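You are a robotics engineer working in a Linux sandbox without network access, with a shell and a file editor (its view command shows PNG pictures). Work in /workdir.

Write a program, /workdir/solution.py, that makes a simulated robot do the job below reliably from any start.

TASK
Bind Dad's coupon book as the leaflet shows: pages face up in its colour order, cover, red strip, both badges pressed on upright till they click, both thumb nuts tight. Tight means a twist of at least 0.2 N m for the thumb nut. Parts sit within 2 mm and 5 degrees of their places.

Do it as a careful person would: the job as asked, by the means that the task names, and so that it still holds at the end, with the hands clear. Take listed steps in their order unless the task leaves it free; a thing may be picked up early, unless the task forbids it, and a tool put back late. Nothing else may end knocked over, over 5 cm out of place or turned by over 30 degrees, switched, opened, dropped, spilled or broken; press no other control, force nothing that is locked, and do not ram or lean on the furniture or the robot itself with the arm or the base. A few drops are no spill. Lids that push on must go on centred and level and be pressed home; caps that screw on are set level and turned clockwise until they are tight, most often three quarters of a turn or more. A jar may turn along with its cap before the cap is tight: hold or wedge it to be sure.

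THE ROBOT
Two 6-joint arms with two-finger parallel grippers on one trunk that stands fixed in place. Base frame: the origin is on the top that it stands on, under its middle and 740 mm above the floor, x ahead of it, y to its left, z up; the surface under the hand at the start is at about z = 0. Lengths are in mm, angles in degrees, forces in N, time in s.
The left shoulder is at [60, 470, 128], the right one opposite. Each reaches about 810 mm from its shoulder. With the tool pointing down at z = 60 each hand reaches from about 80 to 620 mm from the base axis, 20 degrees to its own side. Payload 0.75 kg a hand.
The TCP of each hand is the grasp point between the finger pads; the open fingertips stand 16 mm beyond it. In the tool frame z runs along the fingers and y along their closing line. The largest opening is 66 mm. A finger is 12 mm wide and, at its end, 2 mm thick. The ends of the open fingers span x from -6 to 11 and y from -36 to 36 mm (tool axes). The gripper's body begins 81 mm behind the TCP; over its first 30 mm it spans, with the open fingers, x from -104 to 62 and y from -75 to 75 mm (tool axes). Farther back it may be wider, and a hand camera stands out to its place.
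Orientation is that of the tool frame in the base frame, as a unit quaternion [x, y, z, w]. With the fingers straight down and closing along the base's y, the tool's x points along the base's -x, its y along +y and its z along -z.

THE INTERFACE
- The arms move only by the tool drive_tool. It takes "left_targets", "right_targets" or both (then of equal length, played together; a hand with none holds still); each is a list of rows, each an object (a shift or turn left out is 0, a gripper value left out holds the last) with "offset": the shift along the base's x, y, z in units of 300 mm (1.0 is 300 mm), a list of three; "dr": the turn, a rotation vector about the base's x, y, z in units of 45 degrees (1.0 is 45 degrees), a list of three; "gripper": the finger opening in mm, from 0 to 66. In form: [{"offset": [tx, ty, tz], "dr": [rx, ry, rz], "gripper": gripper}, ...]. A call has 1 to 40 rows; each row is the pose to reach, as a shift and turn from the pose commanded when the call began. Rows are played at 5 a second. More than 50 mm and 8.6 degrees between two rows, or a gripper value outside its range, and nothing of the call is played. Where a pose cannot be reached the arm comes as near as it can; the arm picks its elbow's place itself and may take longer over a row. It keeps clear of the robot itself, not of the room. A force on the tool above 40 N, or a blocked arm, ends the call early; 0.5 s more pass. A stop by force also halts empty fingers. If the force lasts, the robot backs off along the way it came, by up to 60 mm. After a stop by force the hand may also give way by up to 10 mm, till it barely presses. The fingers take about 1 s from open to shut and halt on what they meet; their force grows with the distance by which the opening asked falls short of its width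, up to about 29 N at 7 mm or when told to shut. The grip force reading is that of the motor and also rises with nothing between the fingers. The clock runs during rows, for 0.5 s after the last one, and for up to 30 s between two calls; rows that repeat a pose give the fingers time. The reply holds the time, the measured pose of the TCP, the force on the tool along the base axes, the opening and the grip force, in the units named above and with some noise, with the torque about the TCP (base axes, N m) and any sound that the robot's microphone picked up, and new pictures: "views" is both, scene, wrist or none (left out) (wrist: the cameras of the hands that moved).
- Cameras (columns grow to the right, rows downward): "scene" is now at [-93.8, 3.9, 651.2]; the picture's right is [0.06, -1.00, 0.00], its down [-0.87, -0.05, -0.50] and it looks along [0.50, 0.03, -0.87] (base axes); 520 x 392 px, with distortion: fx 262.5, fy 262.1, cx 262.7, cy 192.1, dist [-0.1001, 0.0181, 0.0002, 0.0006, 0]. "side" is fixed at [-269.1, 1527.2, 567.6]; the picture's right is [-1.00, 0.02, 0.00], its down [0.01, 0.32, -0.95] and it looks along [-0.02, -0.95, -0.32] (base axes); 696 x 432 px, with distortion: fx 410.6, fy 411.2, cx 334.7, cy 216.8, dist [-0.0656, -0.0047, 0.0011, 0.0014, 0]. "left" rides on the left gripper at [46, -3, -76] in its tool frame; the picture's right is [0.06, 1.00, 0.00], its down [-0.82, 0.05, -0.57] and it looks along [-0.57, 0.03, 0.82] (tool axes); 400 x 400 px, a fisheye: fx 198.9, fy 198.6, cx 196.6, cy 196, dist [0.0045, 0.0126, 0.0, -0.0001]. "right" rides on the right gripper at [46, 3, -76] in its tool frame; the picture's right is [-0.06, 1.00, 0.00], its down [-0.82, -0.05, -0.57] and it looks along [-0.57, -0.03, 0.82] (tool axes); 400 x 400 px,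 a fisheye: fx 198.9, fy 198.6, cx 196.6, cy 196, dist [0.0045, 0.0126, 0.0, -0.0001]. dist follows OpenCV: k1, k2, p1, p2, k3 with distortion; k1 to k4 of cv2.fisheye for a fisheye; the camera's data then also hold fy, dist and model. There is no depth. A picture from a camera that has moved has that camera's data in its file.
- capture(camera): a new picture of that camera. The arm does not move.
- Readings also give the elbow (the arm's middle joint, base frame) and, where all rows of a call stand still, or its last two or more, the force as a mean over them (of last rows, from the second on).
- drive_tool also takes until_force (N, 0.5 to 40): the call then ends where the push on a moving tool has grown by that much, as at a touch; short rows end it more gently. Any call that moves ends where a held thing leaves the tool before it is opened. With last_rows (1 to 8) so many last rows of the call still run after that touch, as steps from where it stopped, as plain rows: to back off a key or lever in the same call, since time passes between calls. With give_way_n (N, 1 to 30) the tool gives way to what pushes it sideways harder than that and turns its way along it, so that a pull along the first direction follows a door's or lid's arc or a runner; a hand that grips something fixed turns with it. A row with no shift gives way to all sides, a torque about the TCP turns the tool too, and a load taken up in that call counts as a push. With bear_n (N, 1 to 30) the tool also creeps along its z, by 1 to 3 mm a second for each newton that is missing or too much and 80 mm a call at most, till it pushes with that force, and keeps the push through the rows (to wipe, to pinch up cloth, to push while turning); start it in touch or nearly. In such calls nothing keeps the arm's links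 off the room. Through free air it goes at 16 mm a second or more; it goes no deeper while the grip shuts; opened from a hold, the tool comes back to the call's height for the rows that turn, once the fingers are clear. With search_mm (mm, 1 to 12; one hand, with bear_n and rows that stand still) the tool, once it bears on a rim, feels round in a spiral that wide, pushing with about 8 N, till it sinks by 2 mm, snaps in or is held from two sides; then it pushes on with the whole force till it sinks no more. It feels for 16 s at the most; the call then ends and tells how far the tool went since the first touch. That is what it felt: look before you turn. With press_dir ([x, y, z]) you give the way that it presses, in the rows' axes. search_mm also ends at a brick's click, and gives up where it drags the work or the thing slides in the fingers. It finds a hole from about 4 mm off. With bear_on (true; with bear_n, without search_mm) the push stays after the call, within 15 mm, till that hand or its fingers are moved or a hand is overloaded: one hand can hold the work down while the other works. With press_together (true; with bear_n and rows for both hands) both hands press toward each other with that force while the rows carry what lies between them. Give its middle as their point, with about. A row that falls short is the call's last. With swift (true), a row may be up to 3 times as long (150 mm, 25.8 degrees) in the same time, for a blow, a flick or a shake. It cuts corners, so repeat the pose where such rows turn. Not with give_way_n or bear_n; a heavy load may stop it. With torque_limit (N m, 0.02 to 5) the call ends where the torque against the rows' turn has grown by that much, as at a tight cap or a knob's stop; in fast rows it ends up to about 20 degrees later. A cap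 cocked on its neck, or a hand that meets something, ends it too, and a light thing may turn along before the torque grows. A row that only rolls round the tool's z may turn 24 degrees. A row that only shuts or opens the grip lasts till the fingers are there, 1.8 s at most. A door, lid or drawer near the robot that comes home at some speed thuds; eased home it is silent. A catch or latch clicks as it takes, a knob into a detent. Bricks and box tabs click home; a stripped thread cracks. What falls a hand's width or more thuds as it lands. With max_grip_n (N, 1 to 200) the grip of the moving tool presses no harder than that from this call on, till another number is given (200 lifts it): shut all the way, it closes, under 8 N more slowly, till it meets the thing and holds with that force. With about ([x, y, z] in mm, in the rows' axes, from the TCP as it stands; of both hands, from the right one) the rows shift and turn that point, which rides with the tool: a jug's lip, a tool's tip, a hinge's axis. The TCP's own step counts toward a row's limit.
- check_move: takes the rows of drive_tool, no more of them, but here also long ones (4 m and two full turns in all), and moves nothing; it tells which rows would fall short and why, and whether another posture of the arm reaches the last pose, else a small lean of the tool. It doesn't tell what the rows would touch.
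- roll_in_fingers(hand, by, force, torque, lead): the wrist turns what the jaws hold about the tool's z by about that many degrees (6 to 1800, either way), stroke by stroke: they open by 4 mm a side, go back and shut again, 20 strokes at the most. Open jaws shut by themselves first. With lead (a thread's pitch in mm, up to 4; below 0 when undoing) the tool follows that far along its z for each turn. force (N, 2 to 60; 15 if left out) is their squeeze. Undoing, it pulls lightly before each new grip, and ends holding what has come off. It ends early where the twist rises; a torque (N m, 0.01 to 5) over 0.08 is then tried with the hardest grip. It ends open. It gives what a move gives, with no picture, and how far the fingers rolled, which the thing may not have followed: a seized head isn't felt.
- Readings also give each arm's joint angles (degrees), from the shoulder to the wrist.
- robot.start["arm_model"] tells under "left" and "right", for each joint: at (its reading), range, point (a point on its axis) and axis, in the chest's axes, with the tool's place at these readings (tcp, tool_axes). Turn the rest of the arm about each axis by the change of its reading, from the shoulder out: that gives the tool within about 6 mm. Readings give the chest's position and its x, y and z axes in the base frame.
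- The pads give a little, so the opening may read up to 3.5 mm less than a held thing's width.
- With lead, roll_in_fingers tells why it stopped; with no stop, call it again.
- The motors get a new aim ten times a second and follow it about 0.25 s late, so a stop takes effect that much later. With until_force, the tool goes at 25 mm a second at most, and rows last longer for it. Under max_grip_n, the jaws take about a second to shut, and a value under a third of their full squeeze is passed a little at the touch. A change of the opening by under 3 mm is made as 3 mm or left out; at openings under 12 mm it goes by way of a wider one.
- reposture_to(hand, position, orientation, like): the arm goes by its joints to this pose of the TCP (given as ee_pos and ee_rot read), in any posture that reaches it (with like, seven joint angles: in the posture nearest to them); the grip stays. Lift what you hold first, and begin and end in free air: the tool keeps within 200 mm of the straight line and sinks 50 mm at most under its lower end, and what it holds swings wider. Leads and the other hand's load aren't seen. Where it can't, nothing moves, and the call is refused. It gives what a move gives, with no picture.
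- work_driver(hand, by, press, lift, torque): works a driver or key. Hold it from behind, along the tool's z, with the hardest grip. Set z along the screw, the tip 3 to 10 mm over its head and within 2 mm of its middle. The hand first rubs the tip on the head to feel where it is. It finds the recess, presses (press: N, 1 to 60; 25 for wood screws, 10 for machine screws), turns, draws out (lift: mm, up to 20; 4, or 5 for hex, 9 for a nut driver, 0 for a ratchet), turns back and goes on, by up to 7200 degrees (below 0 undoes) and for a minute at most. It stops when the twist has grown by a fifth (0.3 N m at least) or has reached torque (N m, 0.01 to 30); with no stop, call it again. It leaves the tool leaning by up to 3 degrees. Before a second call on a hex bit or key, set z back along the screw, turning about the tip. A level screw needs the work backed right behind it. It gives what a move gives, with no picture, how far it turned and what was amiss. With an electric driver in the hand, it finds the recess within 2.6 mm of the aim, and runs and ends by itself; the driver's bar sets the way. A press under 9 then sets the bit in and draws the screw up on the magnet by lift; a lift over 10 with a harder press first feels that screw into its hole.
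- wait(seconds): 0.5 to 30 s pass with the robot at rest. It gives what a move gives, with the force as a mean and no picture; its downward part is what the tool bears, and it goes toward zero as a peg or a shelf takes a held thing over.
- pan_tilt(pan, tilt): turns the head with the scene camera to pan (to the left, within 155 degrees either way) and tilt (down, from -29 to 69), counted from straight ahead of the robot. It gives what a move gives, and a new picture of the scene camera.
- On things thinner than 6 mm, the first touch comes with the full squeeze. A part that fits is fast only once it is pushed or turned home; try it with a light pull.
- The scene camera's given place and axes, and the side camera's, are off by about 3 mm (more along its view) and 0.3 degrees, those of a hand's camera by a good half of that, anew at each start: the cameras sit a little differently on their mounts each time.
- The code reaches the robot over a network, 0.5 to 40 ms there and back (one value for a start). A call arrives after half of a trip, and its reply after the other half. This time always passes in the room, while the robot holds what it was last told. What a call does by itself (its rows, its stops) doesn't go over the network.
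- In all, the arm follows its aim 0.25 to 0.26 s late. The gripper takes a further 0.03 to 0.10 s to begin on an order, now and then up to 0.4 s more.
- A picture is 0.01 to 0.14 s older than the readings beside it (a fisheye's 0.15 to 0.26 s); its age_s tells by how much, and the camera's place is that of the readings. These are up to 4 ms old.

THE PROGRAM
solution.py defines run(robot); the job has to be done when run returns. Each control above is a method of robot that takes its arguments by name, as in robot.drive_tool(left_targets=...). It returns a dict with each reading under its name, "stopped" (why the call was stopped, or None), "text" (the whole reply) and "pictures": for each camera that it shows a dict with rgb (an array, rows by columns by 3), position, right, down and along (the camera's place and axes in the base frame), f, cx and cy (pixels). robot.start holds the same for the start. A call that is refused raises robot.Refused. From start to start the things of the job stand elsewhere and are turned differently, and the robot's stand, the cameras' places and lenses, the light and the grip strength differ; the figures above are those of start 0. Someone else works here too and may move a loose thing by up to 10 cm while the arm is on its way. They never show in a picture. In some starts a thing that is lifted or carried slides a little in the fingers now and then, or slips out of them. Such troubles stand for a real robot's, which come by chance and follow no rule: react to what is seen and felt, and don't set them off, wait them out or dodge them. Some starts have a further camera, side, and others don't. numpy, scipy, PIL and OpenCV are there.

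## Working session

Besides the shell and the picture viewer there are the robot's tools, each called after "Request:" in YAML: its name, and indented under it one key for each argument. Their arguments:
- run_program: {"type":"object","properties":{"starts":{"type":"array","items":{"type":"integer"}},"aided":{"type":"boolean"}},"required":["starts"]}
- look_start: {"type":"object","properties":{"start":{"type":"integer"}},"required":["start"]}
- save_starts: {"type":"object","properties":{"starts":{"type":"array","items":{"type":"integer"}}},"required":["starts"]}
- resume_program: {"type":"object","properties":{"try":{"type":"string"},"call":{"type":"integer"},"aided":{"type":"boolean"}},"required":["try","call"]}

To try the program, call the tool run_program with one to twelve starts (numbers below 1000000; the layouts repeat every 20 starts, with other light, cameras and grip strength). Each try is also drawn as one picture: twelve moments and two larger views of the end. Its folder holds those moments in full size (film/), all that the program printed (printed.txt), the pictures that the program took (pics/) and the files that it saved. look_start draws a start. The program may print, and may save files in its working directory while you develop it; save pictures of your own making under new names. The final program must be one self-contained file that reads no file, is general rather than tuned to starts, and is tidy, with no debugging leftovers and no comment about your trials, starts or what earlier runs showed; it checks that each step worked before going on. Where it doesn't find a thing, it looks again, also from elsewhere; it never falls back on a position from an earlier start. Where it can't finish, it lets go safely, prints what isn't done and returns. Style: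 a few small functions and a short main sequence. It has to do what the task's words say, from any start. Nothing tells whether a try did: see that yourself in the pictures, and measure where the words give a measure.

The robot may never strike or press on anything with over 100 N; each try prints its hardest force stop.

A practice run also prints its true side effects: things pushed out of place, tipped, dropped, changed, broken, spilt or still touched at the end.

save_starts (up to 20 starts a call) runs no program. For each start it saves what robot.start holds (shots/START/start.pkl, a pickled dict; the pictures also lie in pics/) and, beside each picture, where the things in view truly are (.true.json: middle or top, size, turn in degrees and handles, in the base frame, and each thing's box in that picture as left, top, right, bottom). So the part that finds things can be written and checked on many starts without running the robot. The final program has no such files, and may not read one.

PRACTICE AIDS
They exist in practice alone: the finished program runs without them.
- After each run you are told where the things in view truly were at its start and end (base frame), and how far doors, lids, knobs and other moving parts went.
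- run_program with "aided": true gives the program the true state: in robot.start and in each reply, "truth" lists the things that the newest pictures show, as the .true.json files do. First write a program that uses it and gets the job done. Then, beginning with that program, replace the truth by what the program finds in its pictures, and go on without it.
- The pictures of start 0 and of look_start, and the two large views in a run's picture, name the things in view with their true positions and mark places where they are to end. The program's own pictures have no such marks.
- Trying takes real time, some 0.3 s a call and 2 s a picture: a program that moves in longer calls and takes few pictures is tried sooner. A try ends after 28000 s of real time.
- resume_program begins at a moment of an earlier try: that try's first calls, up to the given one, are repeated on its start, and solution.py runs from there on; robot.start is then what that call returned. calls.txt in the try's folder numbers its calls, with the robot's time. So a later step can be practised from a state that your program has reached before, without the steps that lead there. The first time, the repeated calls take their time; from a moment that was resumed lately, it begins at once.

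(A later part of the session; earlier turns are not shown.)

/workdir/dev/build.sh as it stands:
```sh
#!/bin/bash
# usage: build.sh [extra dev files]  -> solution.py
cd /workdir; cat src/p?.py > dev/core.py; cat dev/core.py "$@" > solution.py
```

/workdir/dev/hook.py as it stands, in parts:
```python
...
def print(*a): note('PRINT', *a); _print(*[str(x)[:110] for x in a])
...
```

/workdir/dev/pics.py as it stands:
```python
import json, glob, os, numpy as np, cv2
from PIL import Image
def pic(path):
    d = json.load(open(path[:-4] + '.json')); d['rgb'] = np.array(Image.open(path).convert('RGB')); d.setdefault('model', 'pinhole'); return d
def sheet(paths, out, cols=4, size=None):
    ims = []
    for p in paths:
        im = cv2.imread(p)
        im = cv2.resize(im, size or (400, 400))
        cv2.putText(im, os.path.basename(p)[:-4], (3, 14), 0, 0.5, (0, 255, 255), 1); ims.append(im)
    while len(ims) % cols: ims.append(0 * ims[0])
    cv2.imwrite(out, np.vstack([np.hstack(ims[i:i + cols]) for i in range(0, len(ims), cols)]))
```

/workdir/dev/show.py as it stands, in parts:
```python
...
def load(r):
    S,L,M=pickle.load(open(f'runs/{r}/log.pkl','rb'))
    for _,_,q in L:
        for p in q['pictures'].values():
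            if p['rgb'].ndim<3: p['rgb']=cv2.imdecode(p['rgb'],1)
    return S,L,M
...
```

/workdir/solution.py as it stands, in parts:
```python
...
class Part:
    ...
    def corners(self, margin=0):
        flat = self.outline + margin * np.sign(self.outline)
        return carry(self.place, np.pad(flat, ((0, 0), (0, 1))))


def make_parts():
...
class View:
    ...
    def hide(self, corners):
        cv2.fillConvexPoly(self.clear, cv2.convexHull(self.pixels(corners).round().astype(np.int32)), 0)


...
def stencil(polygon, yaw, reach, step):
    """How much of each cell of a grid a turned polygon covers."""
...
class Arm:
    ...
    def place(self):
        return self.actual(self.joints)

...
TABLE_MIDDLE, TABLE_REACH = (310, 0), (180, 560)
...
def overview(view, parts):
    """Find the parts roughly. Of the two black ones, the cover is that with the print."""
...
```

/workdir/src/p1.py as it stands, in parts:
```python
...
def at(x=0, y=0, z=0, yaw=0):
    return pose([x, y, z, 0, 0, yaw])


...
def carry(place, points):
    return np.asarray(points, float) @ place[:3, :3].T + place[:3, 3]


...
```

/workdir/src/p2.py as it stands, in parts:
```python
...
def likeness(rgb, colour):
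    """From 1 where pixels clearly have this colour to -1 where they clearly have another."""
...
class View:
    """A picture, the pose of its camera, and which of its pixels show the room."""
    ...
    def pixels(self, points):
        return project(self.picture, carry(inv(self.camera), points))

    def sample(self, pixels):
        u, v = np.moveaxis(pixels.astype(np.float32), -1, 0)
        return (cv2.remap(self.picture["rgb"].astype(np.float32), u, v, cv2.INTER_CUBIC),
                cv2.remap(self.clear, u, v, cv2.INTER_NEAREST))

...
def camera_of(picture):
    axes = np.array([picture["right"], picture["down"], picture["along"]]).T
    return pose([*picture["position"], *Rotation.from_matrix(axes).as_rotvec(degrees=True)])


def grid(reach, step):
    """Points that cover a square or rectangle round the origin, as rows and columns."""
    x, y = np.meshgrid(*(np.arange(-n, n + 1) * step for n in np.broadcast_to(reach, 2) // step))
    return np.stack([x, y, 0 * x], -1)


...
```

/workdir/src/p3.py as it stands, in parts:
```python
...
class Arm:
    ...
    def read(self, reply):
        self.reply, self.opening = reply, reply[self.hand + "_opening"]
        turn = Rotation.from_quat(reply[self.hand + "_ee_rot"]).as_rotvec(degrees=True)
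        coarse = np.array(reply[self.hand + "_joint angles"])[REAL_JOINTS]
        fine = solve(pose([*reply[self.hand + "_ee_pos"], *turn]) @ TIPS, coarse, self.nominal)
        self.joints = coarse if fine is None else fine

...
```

View /workdir/v/a.png

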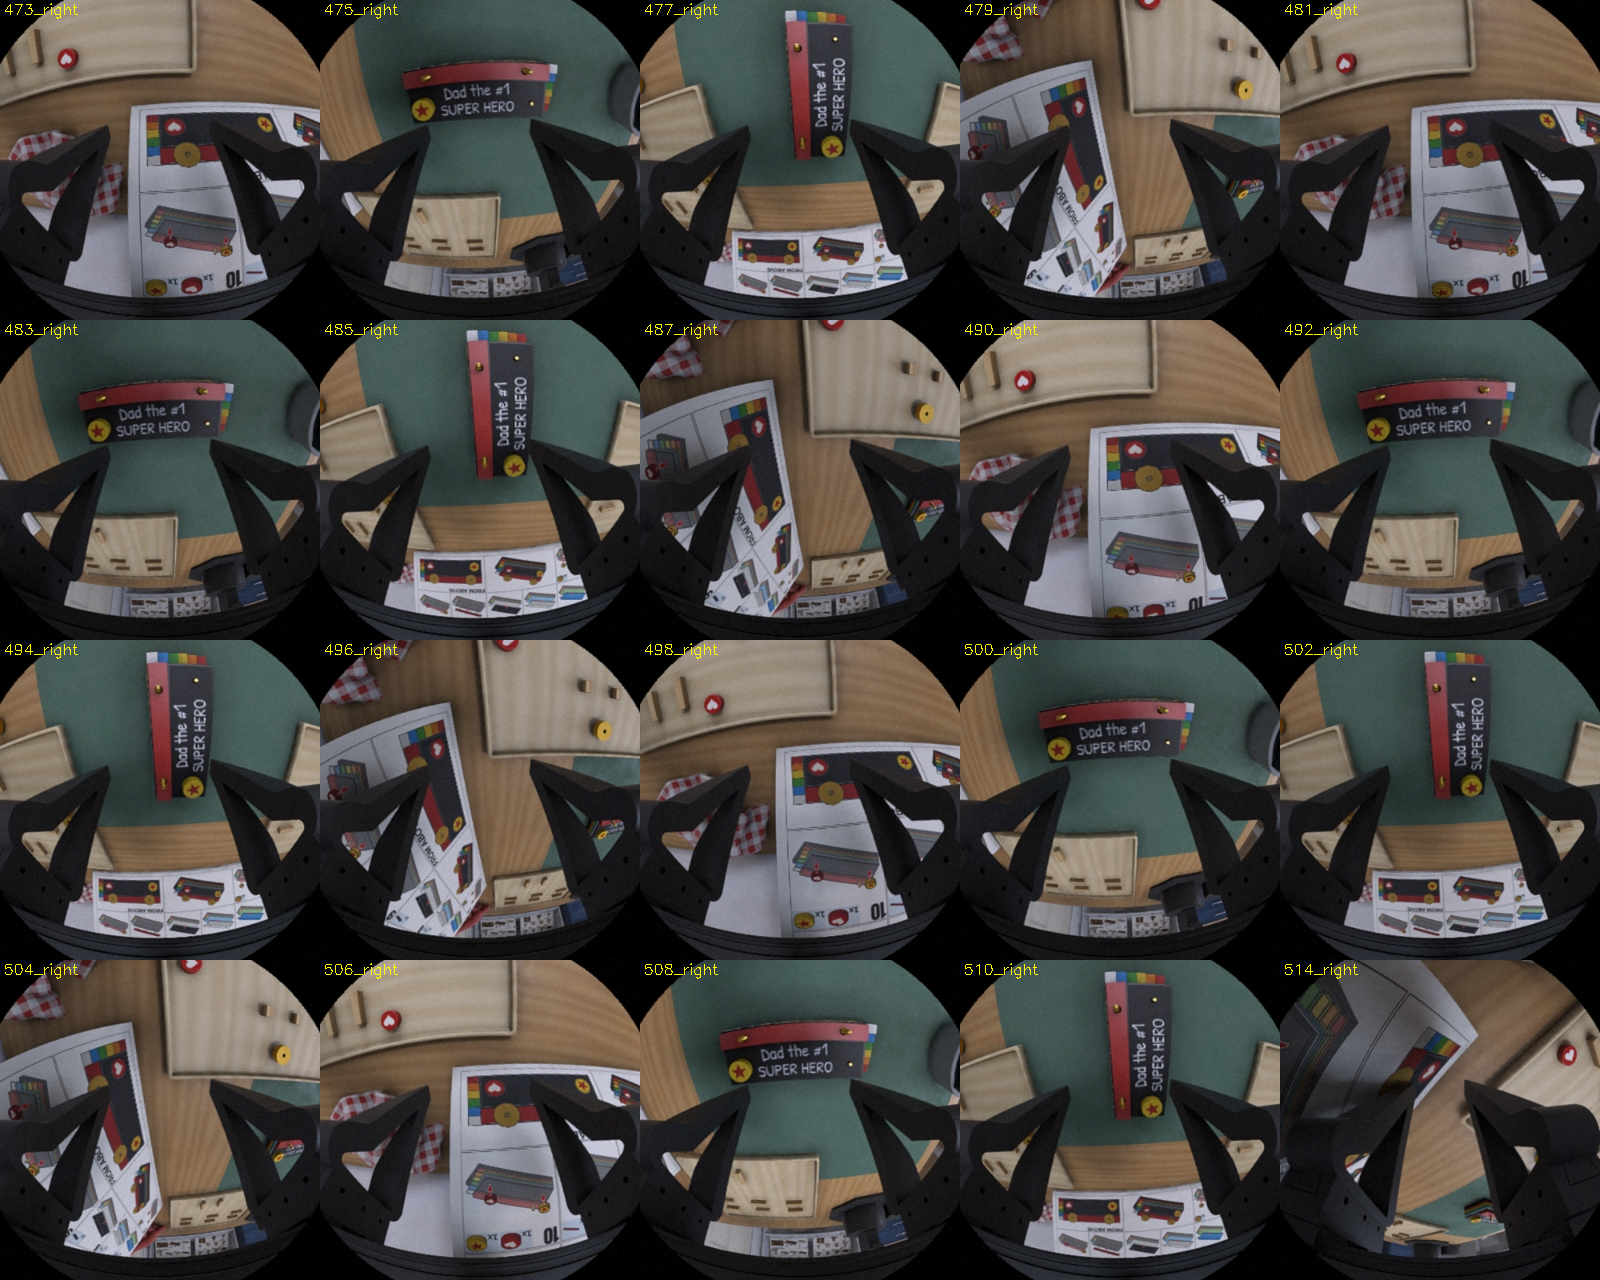

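View /workdir/v/b.png

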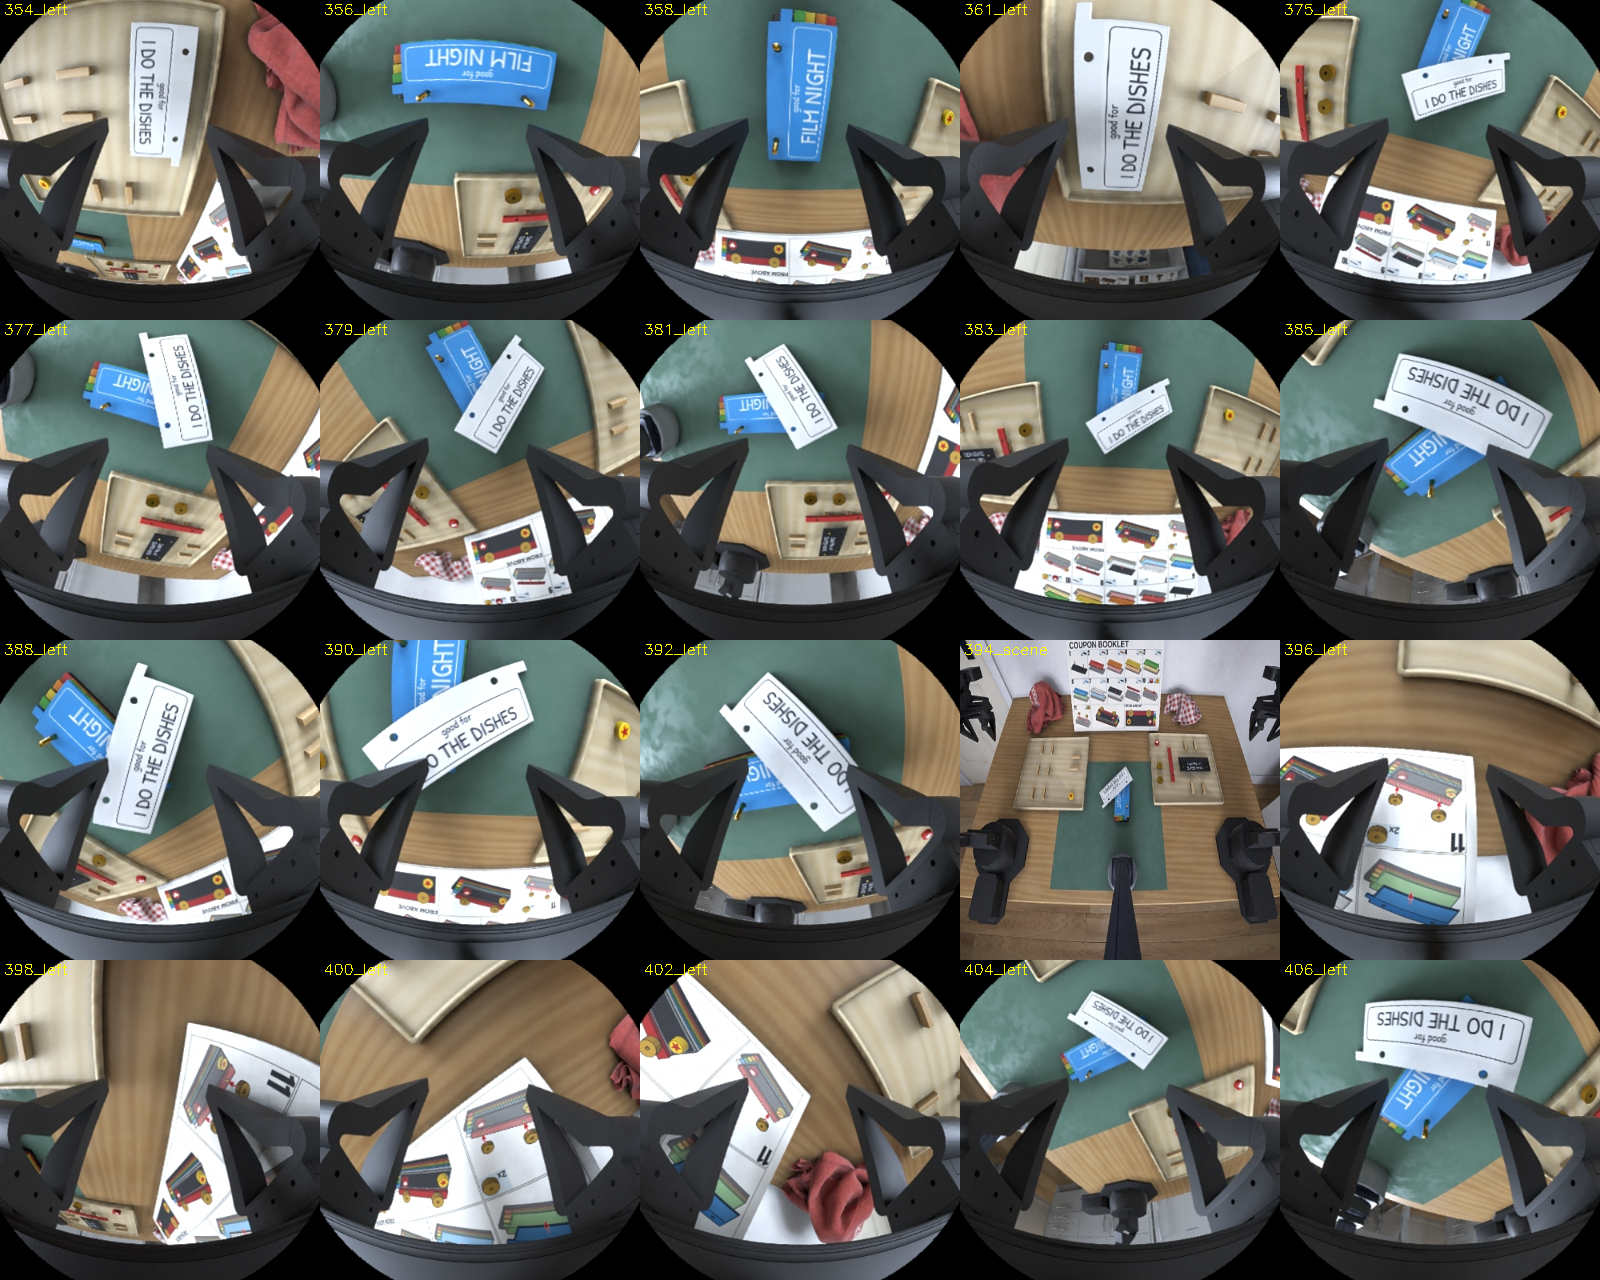

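```bash
cd /workdir && PYTHONPATH=$PYTHONPATH:dev:. python3 - <<'EOF'
from pics import *
fs = sorted(glob.glob('runs/032_start93/pics/*.png'))
sheet(fs[-56:-20], 'v/a.png', 6, (280, 280))
sheet(fs[-20:], 'v/c.png', 5, (280, 280))
EOF
```

```text
(no output)
```

View /workdir/v/a.png

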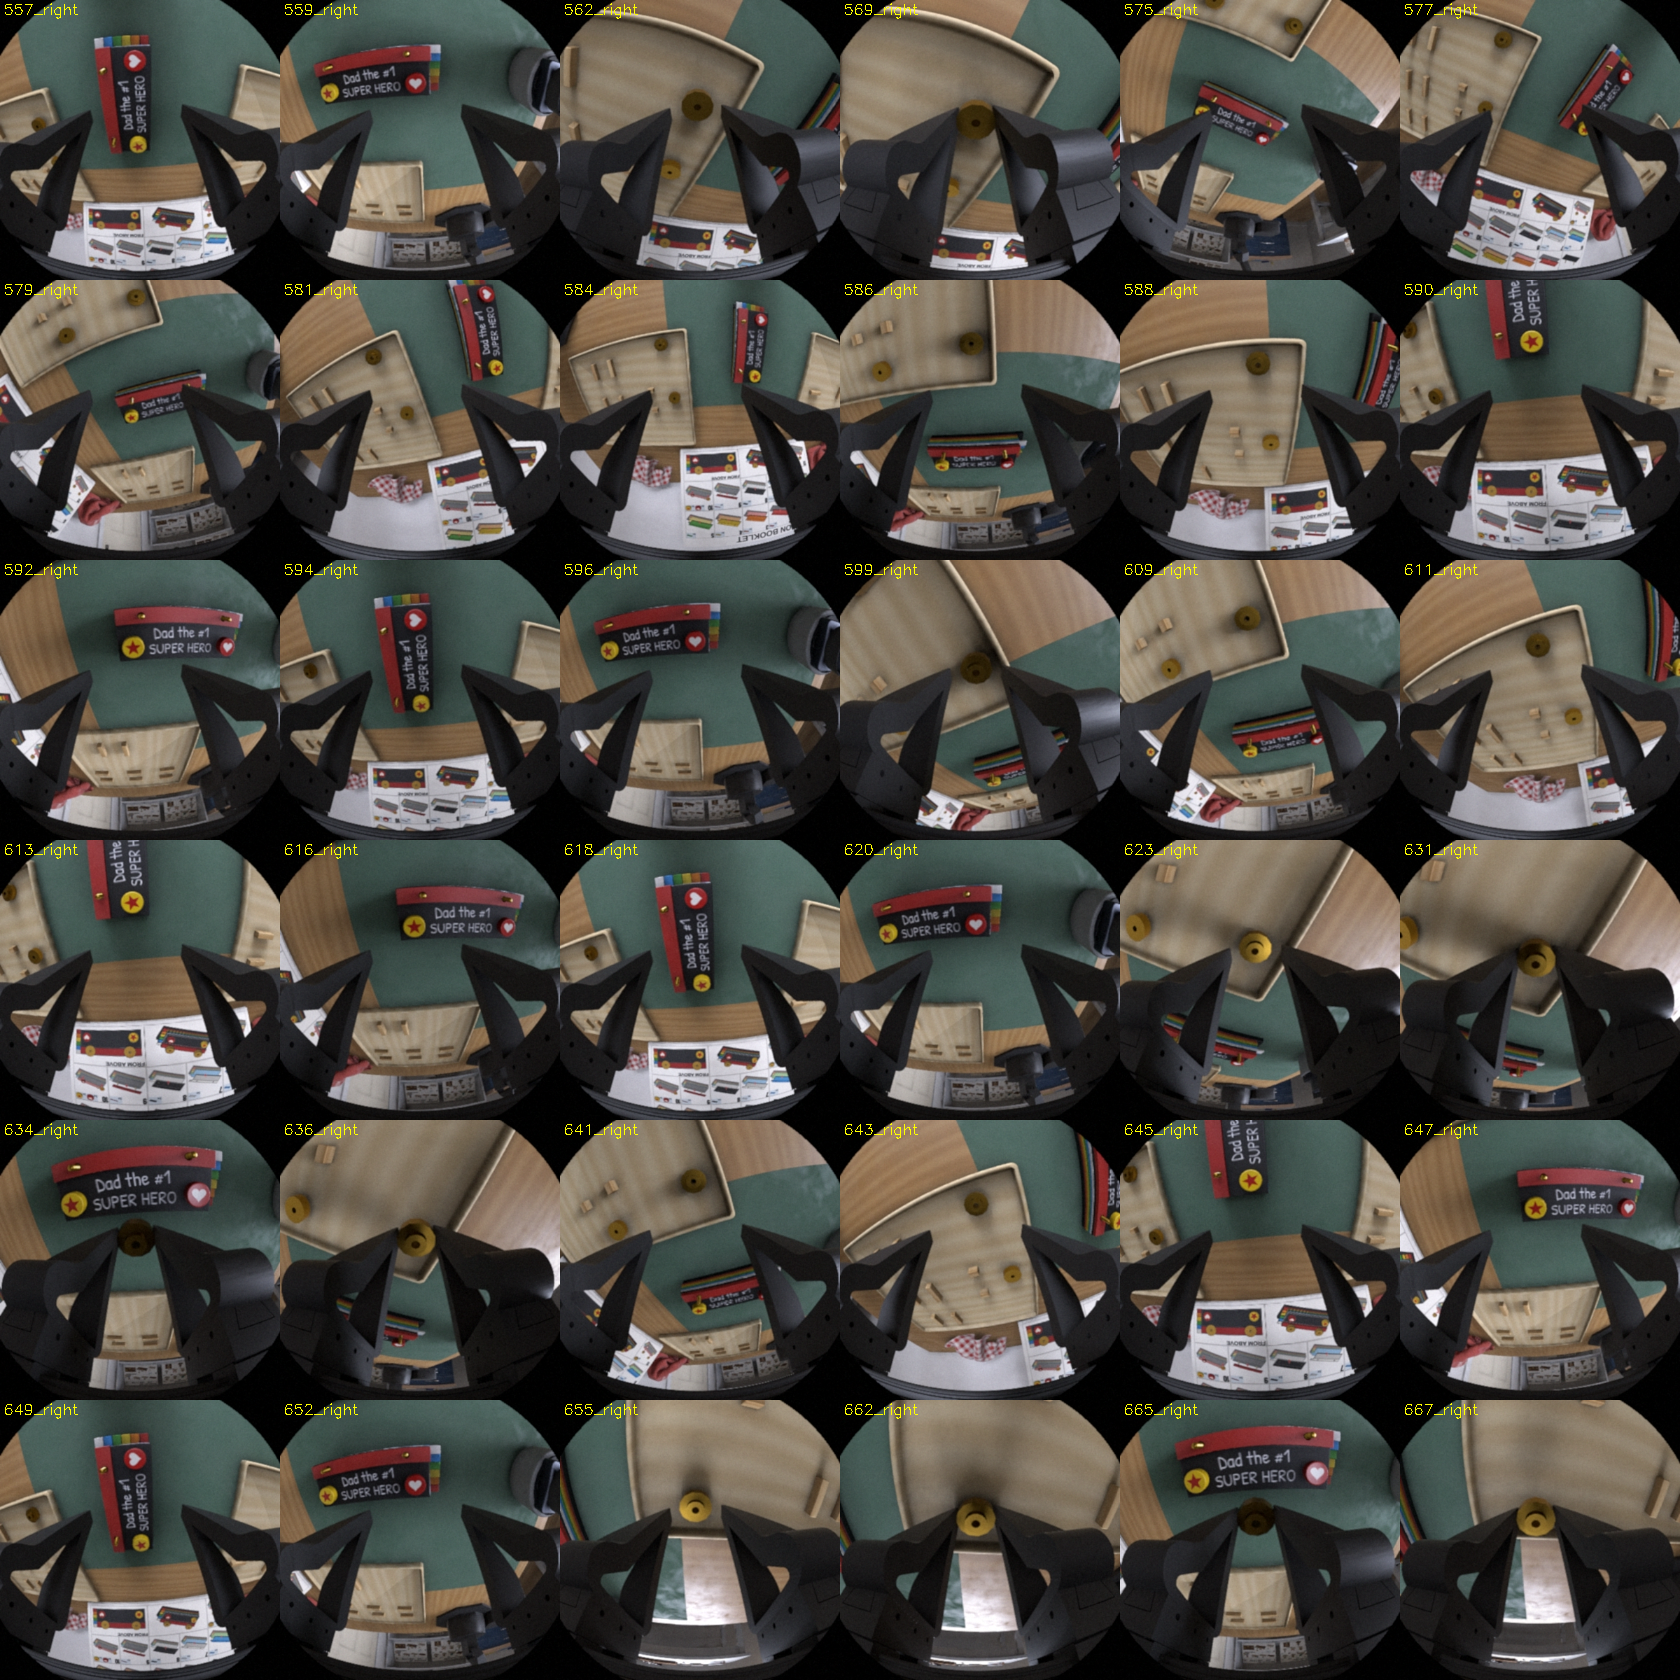

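View /workdir/v/c.png

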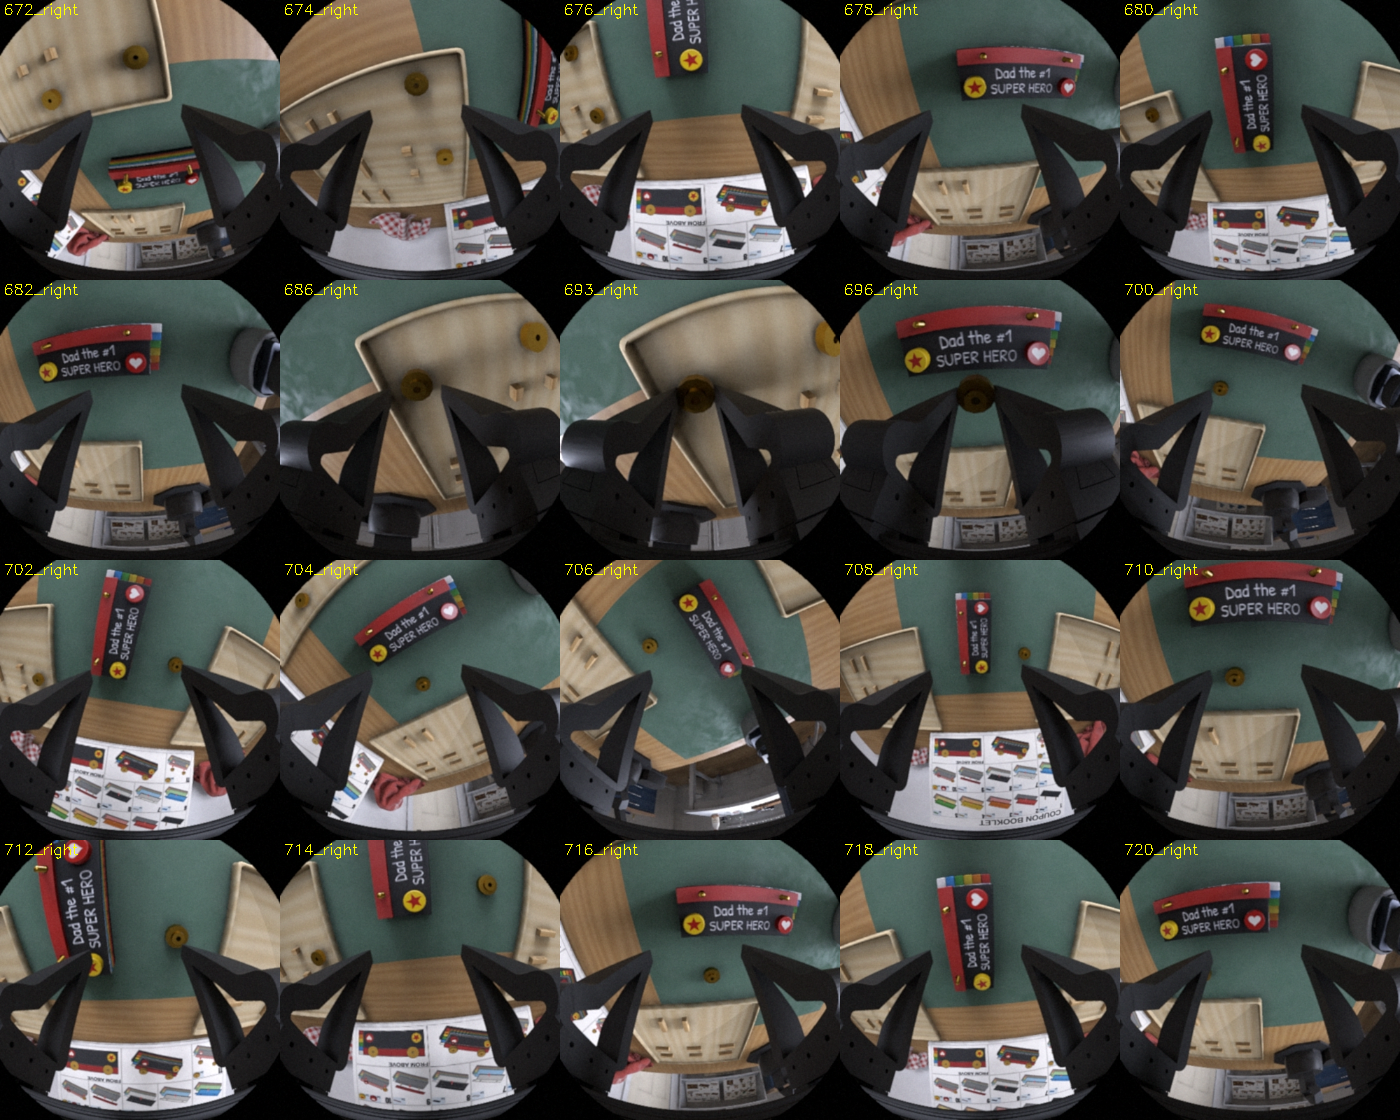

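```bash
cd /workdir && ls runs | wc -l; ls runs | tr '\n' ' '; echo; grep -H "left the tool\|slipped\|shifted" runs/*/printed.txt | cut -c1-150; cat dev/slips.py | head -30; cat dev/resume.py
```

```text
95
002_start0 003_start0 004_start0 004_start1 004_start2 004_start3 005_start0 006_start0 007_start1 008_start1 009_start1 010_start1 011_start1 011_start2 012_start1 013_start1 013_start3 014_start3 015_start3 016_start3 017_start3 018_start3 019_start3 020_start3 021_start3 022_start3 023_start3 024_start5 024_start8 025_start10 025_start5 025_start8 025_start9 026_start9 027_start9 028_start20 028_start21 028_start22 028_start23 028_start24 028_start25 028_start26 028_start27 028_start28 028_start30 028_start31 028_start32 029_start20 029_start22 029_start24 029_start25 029_start29 029_start33 029_start34 029_start35 029_start36 029_start37 029_start38 029_start39 030_start41 030_start43 030_start45 030_start46 030_start47 030_start48 030_start50 030_start51 030_start52 030_start53 030_start55 030_start58 031_start60 031_start61 031_start62 031_start63 031_start64 031_start66 031_start69 031_start70 031_start74 031_start76 031_start77 031_start79 032_start80 032_start82 032_start85 032_start87 032_start88 032_start89 032_start91 032_start92 032_start93 032_start95 032_start97 032_start98 
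runs/008_start1/printed.txt:114 STOPPED stopped in row 12 (left hand): the held thing left the tool; the commanded pose is now the measured one
runs/008_start1/printed.txt:153 STOPPED stopped in row 1 (right hand): the held thing left the tool; the commanded pose is now the measured one
runs/012_start1/printed.txt:91 STOPPED stopped in row 15 (left hand): the held thing left the tool; the commanded pose is now the measured one
runs/013_start1/printed.txt:170 STOPPED stopped in row 5 (left hand): the held thing left the tool; the commanded pose is now the measured one
runs/021_start3/printed.txt:41 STOPPED stopped in row 4 (right hand): the held thing left the tool; the commanded pose is now the measured one
runs/022_start3/printed.txt:39 STOPPED stopped in row 3 (right hand): the held thing left the tool; the commanded pose is now the measured one
runs/028_start21/printed.txt:first thumb nut: stopped in row 4 (right hand): the held thing left the tool; the commanded pose is now the me
runs/029_start36/printed.txt:back board: stopped in row 8 (left hand): the held thing left the tool; the commanded pose is now the measured
runs/030_start41/printed.txt:first thumb nut: stopped in row 3 (right hand): the held thing left the tool; the commanded pose is now the me
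runs/030_start41/printed.txt:second thumb nut: stopped in row 6 (right hand): the held thing left the tool; the commanded pose is now the m
runs/030_start43/printed.txt:green page: stopped in row 16 (left hand): the held thing left the tool; the commanded pose is now the measure
runs/030_start43/printed.txt:white page: stopped in row 7 (left hand): the held thing left the tool; the commanded pose is now the measured
runs/030_start43/printed.txt:second thumb nut: stopped in row 4 (right hand): the held thing left the tool; the commanded pose is now the m
runs/030_start46/printed.txt:first thumb nut: stopped in row 1 (right hand): the held thing left the tool; the commanded pose is now the me
runs/030_start50/printed.txt:first thumb nut: stopped in row 3 (right hand): the held thing left the tool; the commanded pose is now the me
runs/030_start55/printed.txt:first thumb nut: stopped in row 6 (right hand): the held thing left the tool; the commanded pose is now the me
runs/030_start58/printed.txt:first thumb nut: stopped in row 4 (right hand): the held thing left the tool; the commanded pose is now the me
runs/031_start60/printed.txt:first thumb nut: stopped in row 3 (right hand): the held thing left the tool; the commanded pose is now the me
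runs/031_start62/printed.txt:orange page: stopped in row 7 (left hand): the held thing left the tool; the commanded pose is now the measure
runs/031_start77/printed.txt:green page: stopped in row 6 (left hand): the held thing left the tool; the commanded pose is now the measured
runs/031_start77/printed.txt:star badge: stopped in row 7 (left hand): the held thing left the tool; the commanded pose is now the measured
runs/032_start88/printed.txt:first thumb nut: the first thumb nut has shifted in the fingers
runs/032_start92/printed.txt:white page: stopped in row 26 (left hand): the held thing left the tool
runs/032_start92/printed.txt:white page: stopped in row 10 (left hand): the held thing left the tool
runs/032_start93/printed.txt:first thumb nut: stopped in row 5 (right hand): the held thing left the tool
runs/032_start93/printed.txt:first thumb nut: the first thumb nut has shifted in the fingers
runs/032_start93/printed.txt:first thumb nut: the first thumb nut has shifted in the fingers
runs/032_start93/printed.txt:first thumb nut: the first thumb nut has shifted in the fingers
import re,sys,glob,pickle,numpy as np
np.set_printoptions(precision=1,suppress=True,linewidth=200)
vec=lambda l:np.array(l[l.index('[')+1:l.index(']')].split(),float)
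for f in sorted(glob.glob(f'runs/{sys.argv[1]}_start*/notes.txt')):
    L=pickle.load(open(f.replace('notes.txt','log.pkl'),'rb'))[1]
    for l in open(f):
        c=int(l.split()[0]) if l[0].isdigit() else 0
        if ' gripped ' in l or ('  held ' in l):
            n,kw,r=L[c-1]; o=r['left_opening' if 'left_targets' in kw else 'right_opening']; v=vec(l)
            if 'held' in l:
                d=v-last
                if abs(d[2])>1.5 or abs(d[0])>2.5 or abs(d[3:]).max()>3 or abs(o-lo)>0.25: print(f[9:16],l[:l.index('[')],d,lo,o)
            last,lo=v,o
# resume.py RUN K [extra]: build a solution.py that goes on from checkpoint K of RUN; prints the call number
import sys,pickle,subprocess
run,k=sys.argv[1],int(sys.argv[2]); c=pickle.load(open(f'runs/{run}/check.pkl','rb'))[k]
subprocess.run(['dev/build.sh',*sys.argv[3:],'dev/hook.py'])
total=int(open(f'runs/{run}/calls.txt').read().split('\n')[-2].split()[0]); own=len(pickle.load(open(f'runs/{run}/log.pkl','rb'))[1])
s=open('solution.py').read()
s=s.replace('''        survey(arms, loose)
        book = Book(loose)
''','''        book = restore(arms, loose)
''').replace("                checkpoint(arms, book)\n","                if part in book.bound: continue\n                checkpoint(arms, book)\n")
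s=s.replace("    try: _run(Spy","    for h in ('left', 'right'): robot.start['pictures'].setdefault(h, dict(right=[1,0,0], down=[0,1,0], along=[0,0,1], position=[0,0,0]))\n    try: _run(Spy")
s+=f'''
STATE = {c!r}
def restore(arms, loose):
    for a, d in zip(arms, STATE['arms']):
        for k, v in d.items(): setattr(a, k, np.array(v))
    for p, place in zip(loose, STATE['places']): p.place = np.array(place)
    book = Book(loose); book.site = np.array(STATE['site'])
    for _ in range(STATE['bound']): book.bound.append(loose.pop(0))
    return book
'''
open('solution.py','w').write(s); print('resume at call',total-own+c['call'])
```

```bash
cd /workdir && nproc; ls runs/0{28,29,30,31,32}*/pics/004_scene.png | wc -l; ls runs/0{28,29,30,31}*/log.pkl | wc -l;  ls shots | tr '\n' ' '; ls shots/0 shots/0/pics; PYTHONPATH=$PYTHONPATH:dev:. python3 - <<'EOF'
from pics import *
import pickle
np.set_printoptions(precision=2, suppress=True, linewidth=200)
out = {}
for d in sorted(glob.glob('runs/0[23]*_start*')):
    s = int(d.split('start')[1]); p = None
    if int(d[5:8]) < 24: continue
    if os.path.exists(d + '/pics/004_scene.png'): p = pic(d + '/pics/004_scene.png')
    elif os.path.exists(d + '/log.pkl'):
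        try: L = pickle.load(open(d + '/log.pkl', 'rb'))[1]
        except Exception as e: continue
        p = next((r['pictures']['scene'] for n, k, r in L if n == 'pan_tilt'), None)
        if p is not None and p['rgb'].ndim < 3: p['rgb'] = cv2.imdecode(p['rgb'], 1)
    if p is not None:
        out[s] = p
pickle.dump(out, open('dev/heads.pkl', 'wb'))
for s, p in out.items():
    log = np.log(p['rgb'] + 10.).mean((0, 1)); print(s, np.array([log[0] - log[1], log[2] - log[1], log.mean()]), end='; ')
EOF
python3 -c "
import json;d=json.load(open('/workdir/shots/0/pics/'+[f for f in __import__('os').listdir('/workdir/shots/0/pics') if 'scene.true' in f][0]));print(str(d)[:900])"
```

```text
2
12
14
0 1 10 11 12 13 14 15 16 17 18 19 2 3 4 5 6 7 8 9 shots/0:
pics
start.pkl

shots/0/pics:
000_left.json
000_left.png
000_left.true.json
000_right.json
000_right.png
000_right.true.json
000_scene.json
000_scene.png
000_scene.true.json
000_side.json
000_side.png
000_side.true.json
5 [ 0.07 -0.08  4.64]; 8 [ 0.05 -0.08  4.6 ]; 20 [ 0.07 -0.07  4.46]; 24 [ 0.08 -0.1   4.46]; 60 [ 0.03 -0.03  4.73]; 61 [ 0.09 -0.09  4.6 ]; 62 [ 0.1 -0.1  4.5]; 63 [ 0.07 -0.13  4.57]; 64 [ 0.03 -0.07  4.57]; 66 [ 0.08 -0.17  4.52]; 69 [ 0.1  -0.12  4.49]; 70 [ 0.04 -0.08  4.62]; 74 [ 0.03 -0.06  4.49]; 76 [ 0.08 -0.1   4.63]; 77 [ 0.05 -0.08  4.53]; 79 [ 0.08 -0.14  4.51]; 80 [ 0.03 -0.04  4.68]; 82 [ 0.08 -0.07  4.68]; 85 [ 0.06 -0.07  4.69]; 87 [ 0.06 -0.06  4.51]; 88 [ 0.09 -0.09  4.66]; 89 [ 0.06 -0.05  4.62]; 91 [ 0.06 -0.08  4.53]; 92 [ 0.06 -0.1   4.66]; 93 [ 0.07 -0.08  4.55]; 95 [ 0.07 -0.07  4.63]; 97 [ 0.04 -0.08  4.57]; 98 [ 0.05 -0.07  4.6 ]; {'time_s': 0.0, 'things': [{'name': 'book back board', 'centre': [318.0, 81.0, 23.0], 'size': [152.0, 58.0, 47.0], 'yaw': -31.0, 'tilt': 0, 'foot_top_z':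 [0.0, 47.0], 'box': [221, 157, 267, 204]}, {'name': 'coupon page', 'centre': [339.0, 404.0, 20.0], 'size': [152.0, 58.0, 3.0], 'yaw': -88.0, 'tilt': 0, 'foot_top_z': [18.0, 21.0], 'box': [113, 158, 162, 175]}, {'name': 'coupon page', 'centre': [380.0, 267.0, 20.0], 'size': [152.0, 58.0, 3.0], 'yaw': 2.0, 'tilt': 0, 'foot_top_z': [18.0, 21.0], 'box': [172, 138, 198, 177]}, {'name': 'coupon page', 'centre': [445.0, -281.0, 20.0], 'size': [152.0, 58.0, 3.0], 'yaw': -90.0, 'tilt': 0, 'foot_top_z': [18.0, 21.0], 'box': [338, 140, 386, 157]}, {'name': 'coupon page', 'centre': [249.0, 401.0, 20.0], 'size': [152.0, 58.0, 3.0], 'yaw': -88.0, 'tilt': 0, 'foot_top_z': [18.0, 21.0], 'box': [103, 182, 157, 201]}, {'name': 'coupon page', 'centre': [2ls: cannot access 'runs/028*/pics/004_scene.png': No such file or directory
ls: cannot access 'runs/029*/pics/004_scene.png': No such file or directory
ls: cannot access 'runs/030*/pics/004_scene.png': No such file or directory
ls: cannot access 'runs/031*/pics/004_scene.png': No such file or directory
ls: cannot access 'runs/029*/log.pkl': No such file or directory
ls: cannot access 'runs/030*/log.pkl': No such file or directory
```

```bash
cd /workdir && PYTHONPATH=$PYTHONPATH:dev:. python3 - <<'EOF'
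from pics import *
import pickle, solution as S
H = pickle.load(open('dev/heads.pkl', 'rb'))
rows = []
for s in 80, 85, 66:
    p = H[s]; v = S.View(p, S.camera_of(p), np.ones(p['rgb'].shape[:2], np.uint8))
    rgb, clear = v.sample(v.pixels(S.carry(S.at(310, 0, 21, -90), S.grid((650, 270), 2))))
    rgb = rgb[::-1]
    like = S.likeness(rgb, 'white')
    rows.append(np.hstack([rgb.clip(0, 255)[..., ::-1], np.repeat((like[..., None] + 1) * 127, 3, 2)]))
cv2.imwrite('v/a.png', np.vstack(rows).astype(np.uint8))
EOF
```

```text
(no output)
```

View /workdir/v/a.png

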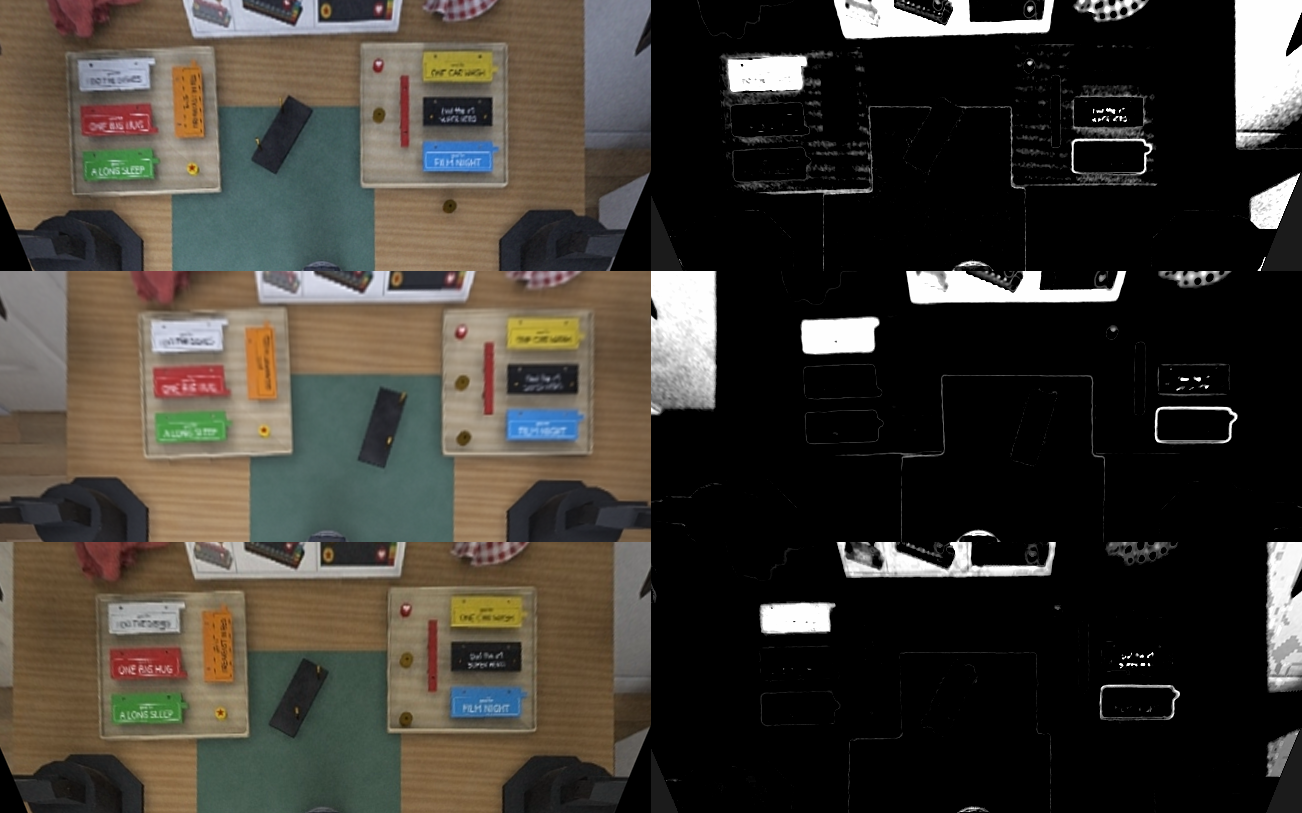

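```bash
cd /workdir && cat > dev/ov.py <<'EOF'
from pics import *
import pickle, sys, solution as S
from solution import *
np.set_printoptions(precision=2, suppress=True, linewidth=200)
H = pickle.load(open('dev/heads.pkl', 'rb'))
def truth(s):
    T = json.load(open(f'shots/{s % 20}/pics/000_scene.true.json'))['things']
    names = ['book back board', 'coupon page', 'book front board', 'spine strip', 'star badge', 'heart badge', 'thumb nut']
    for cam in 'left', 'right', 'side':
        f = f'shots/{s % 20}/pics/000_{cam}.true.json'
        if os.path.exists(f): T += [t for t in json.load(open(f))['things'] if not any(t['centre'] == u['centre'] for u in T)]
    return [(t['name'], np.array(t['centre'][:2])) for t in T if t['name'] in names]
def scoremap(view, part, near, reach, ring):
    step, half = (1, 18) if part.small else (2, 90)
    points, inner = grid(np.add(reach, half), step), slice(half // step, -half // step)
    rgb, clear = view.sample(view.pixels(carry(near, points)))
    colour = (likeness(rgb, part.colour) * clear).astype(np.float32)
    if part.small: shade = (np.log(rgb[10:-10, 10:-10].clip(0) + 10) @ part.tint).astype(np.float32)
    best = -9
    for yaw in np.arange(-part.symmetry / 2, part.symmetry / 2, 24 if part.small else 4):
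        inside = stencil(part.outline, yaw, half, step)
        outside = cv2.dilate(inside, np.ones((ring, ring))) - inside
        scores = cv2.matchTemplate(colour, inside / inside.sum() - outside / outside.sum(), cv2.TM_CCORR) / 2
        if part.small:
            mark = stencil(part.mark, yaw, half - 10, step)
            shape = cv2.matchTemplate(shade, mark, cv2.TM_CCOEFF_NORMED)
            strength = cv2.matchTemplate(shade, mark, cv2.TM_CCOEFF) / mark.sum()
            scores = (scores + np.minimum(shape, 6 * strength) * clear[inner, inner]) / 2
        best = np.maximum(best, scores)
    return best, carry(near, points[inner, inner])[..., :2]
rng = np.random.default_rng(0)
res = {}
for s, p in H.items():
    v = View(p, camera_of(p), np.ones(p['rgb'].shape[:2], np.uint8))
    b, l, ba, n = make_parts(); parts = [b, *l, *ba, *n]
    overview(v, parts)
    T = truth(s)
    if s == 80: l[5].place = at(429, 420, 21, -88)
    assert all(min(norm(q.place[:2, 3] - t) for _, t in T) < 30 for q in parts), s
    p = dict(p, rgb=(p['rgb'] * np.exp(rng.normal(0, 0.025, 3) + rng.normal(0, 0.08))).clip(0, 255)); v.picture = p
    for ring in 7, 11, 15:
        v.clear[:] = 1
        for q in parts:
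            sc, xy = scoremap(v, q, at(*TABLE_MIDDLE, q.rest + q.thickness), TABLE_REACH, ring)
            same = [o for o in parts if o is q or (o.colour == q.colour and q.colour in ('black', 'brass'))]
            near = np.any([norm(xy - o.place[:2, 3], axis=-1) < (15 if q.small else 90) for o in same], 0)
            res.setdefault((q.name, ring), []).append((sc[near].max(), sc[~near].max()))
            v.hide(q.corners(8))
for (n, ring), r in sorted(res.items()):
    r = np.array(r); print(n, ring, 'true min %.2f false max %.2f margin min %.2f' % (r[:, 0].min(), r[:, 1].max(), (r[:, 0] - r[:, 1]).min()))
EOF
time PYTHONPATH=$PYTHONPATH:dev:. python3 dev/ov.py
```

```text
back board 7 true min 0.66 false max 0.41 margin min 0.30
back board 11 true min 0.73 false max 0.43 margin min 0.36
back board 15 true min 0.73 false max 0.47 margin min 0.35
blue page 7 true min 0.61 false max 0.25 margin min 0.37
blue page 11 true min 0.77 false max 0.26 margin min 0.52
blue page 15 true min 0.84 false max 0.30 margin min 0.58
cover 7 true min 0.60 false max 0.47 margin min 0.22
cover 11 true min 0.69 false max 0.48 margin min 0.29
cover 15 true min 0.72 false max 0.49 margin min 0.33
first thumb nut 7 true min 0.61 false max 0.35 margin min 0.29
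first thumb nut 11 true min 0.63 false max 0.37 margin min 0.30
first thumb nut 15 true min 0.63 false max 0.38 margin min 0.30
green page 7 true min 0.51 false max 0.25 margin min 0.26
green page 11 true min 0.68 false max 0.25 margin min 0.43
green page 15 true min 0.77 false max 0.30 margin min 0.50
heart badge 7 true min 0.51 false max 0.41 margin min 0.14
heart badge 11 true min 0.54 false max 0.41 margin min 0.17
heart badge 15 true min 0.56 false max 0.41 margin min 0.19
orange page 7 true min 0.82 false max 0.25 margin min 0.58
orange page 11 true min 0.84 false max 0.25 margin min 0.59
orange page 15 true min 0.84 false max 0.30 margin min 0.56
red page 7 true min 0.46 false max 0.37 margin min 0.09
red page 11 true min 0.51 false max 0.38 margin min 0.12
red page 15 true min 0.61 false max 0.39 margin min 0.22
second thumb nut 7 true min 0.46 false max 0.35 margin min 0.17
second thumb nut 11 true min 0.46 false max 0.37 margin min 0.18
second thumb nut 15 true min 0.46 false max 0.38 margin min 0.18
star badge 7 true min 0.45 false max 0.38 margin min 0.14
star badge 11 true min 0.49 false max 0.41 margin min 0.17
star badge 15 true min 0.51 false max 0.43 margin min 0.19
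strip 7 true min 0.53 false max 0.28 margin min 0.24
strip 11 true min 0.72 false max 0.31 margin min 0.41
strip 15 true min 0.81 false max 0.32 margin min 0.48
white page 7 true min 0.37 false max 0.46 margin min -0.06
white page 11 true min 0.43 false max 0.48 margin min -0.02
white page 15 true min 0.49 false max 0.49 margin min 0.02
yellow page 7 true min 0.47 false max 0.25 margin min 0.22
yellow page 11 true min 0.59 false max 0.25 margin min 0.34
yellow page 15 true min 0.71 false max 0.30 margin min 0.44
real	7m46.032s
user	7m23.898s
sys	0m20.296s
```

```bash
cd /workdir && python3 - <<'EOF'
s = open('dev/ov.py').read()
s = s.replace("""        outside = cv2.dilate(inside, np.ones((ring, ring))) - inside
        scores = cv2.matchTemplate(colour, inside / inside.sum() - outside / outside.sum(), cv2.TM_CCORR) / 2
""", """        outside = cv2.dilate(inside, np.ones((ring, ring))) - inside
        one = outside * (grid(half, step) @ at(yaw=yaw)[:3, 1] > 0)
        scores = np.min([cv2.matchTemplate(colour, inside / inside.sum() - side / side.sum(), cv2.TM_CCORR) / 2 for side in (one, outside - one)], 0)
""").replace("in 7, 11, 15", "in 13,")
open('dev/ov2.py', 'w').write(s)
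EOF
time PYTHONPATH=$PYTHONPATH:dev:. python3 dev/ov2.py
```

```text
back board 13 true min 0.73 false max 0.39 margin min 0.45
blue page 13 true min 0.77 false max 0.27 margin min 0.54
cover 13 true min 0.67 false max 0.24 margin min 0.45
first thumb nut 13 true min 0.61 false max 0.36 margin min 0.29
green page 13 true min 0.71 false max 0.27 margin min 0.47
heart badge 13 true min 0.54 false max 0.41 margin min 0.17
orange page 13 true min 0.83 false max 0.27 margin min 0.57
red page 13 true min 0.54 false max 0.38 margin min 0.15
second thumb nut 13 true min 0.46 false max 0.36 margin min 0.17
star badge 13 true min 0.49 false max 0.41 margin min 0.17
strip 13 true min 0.72 false max 0.29 margin min 0.48
white page 13 true min 0.42 false max 0.27 margin min 0.15
yellow page 13 true min 0.63 false max 0.27 margin min 0.39
real	4m33.642s
user	4m20.401s
sys	0m10.587s
```

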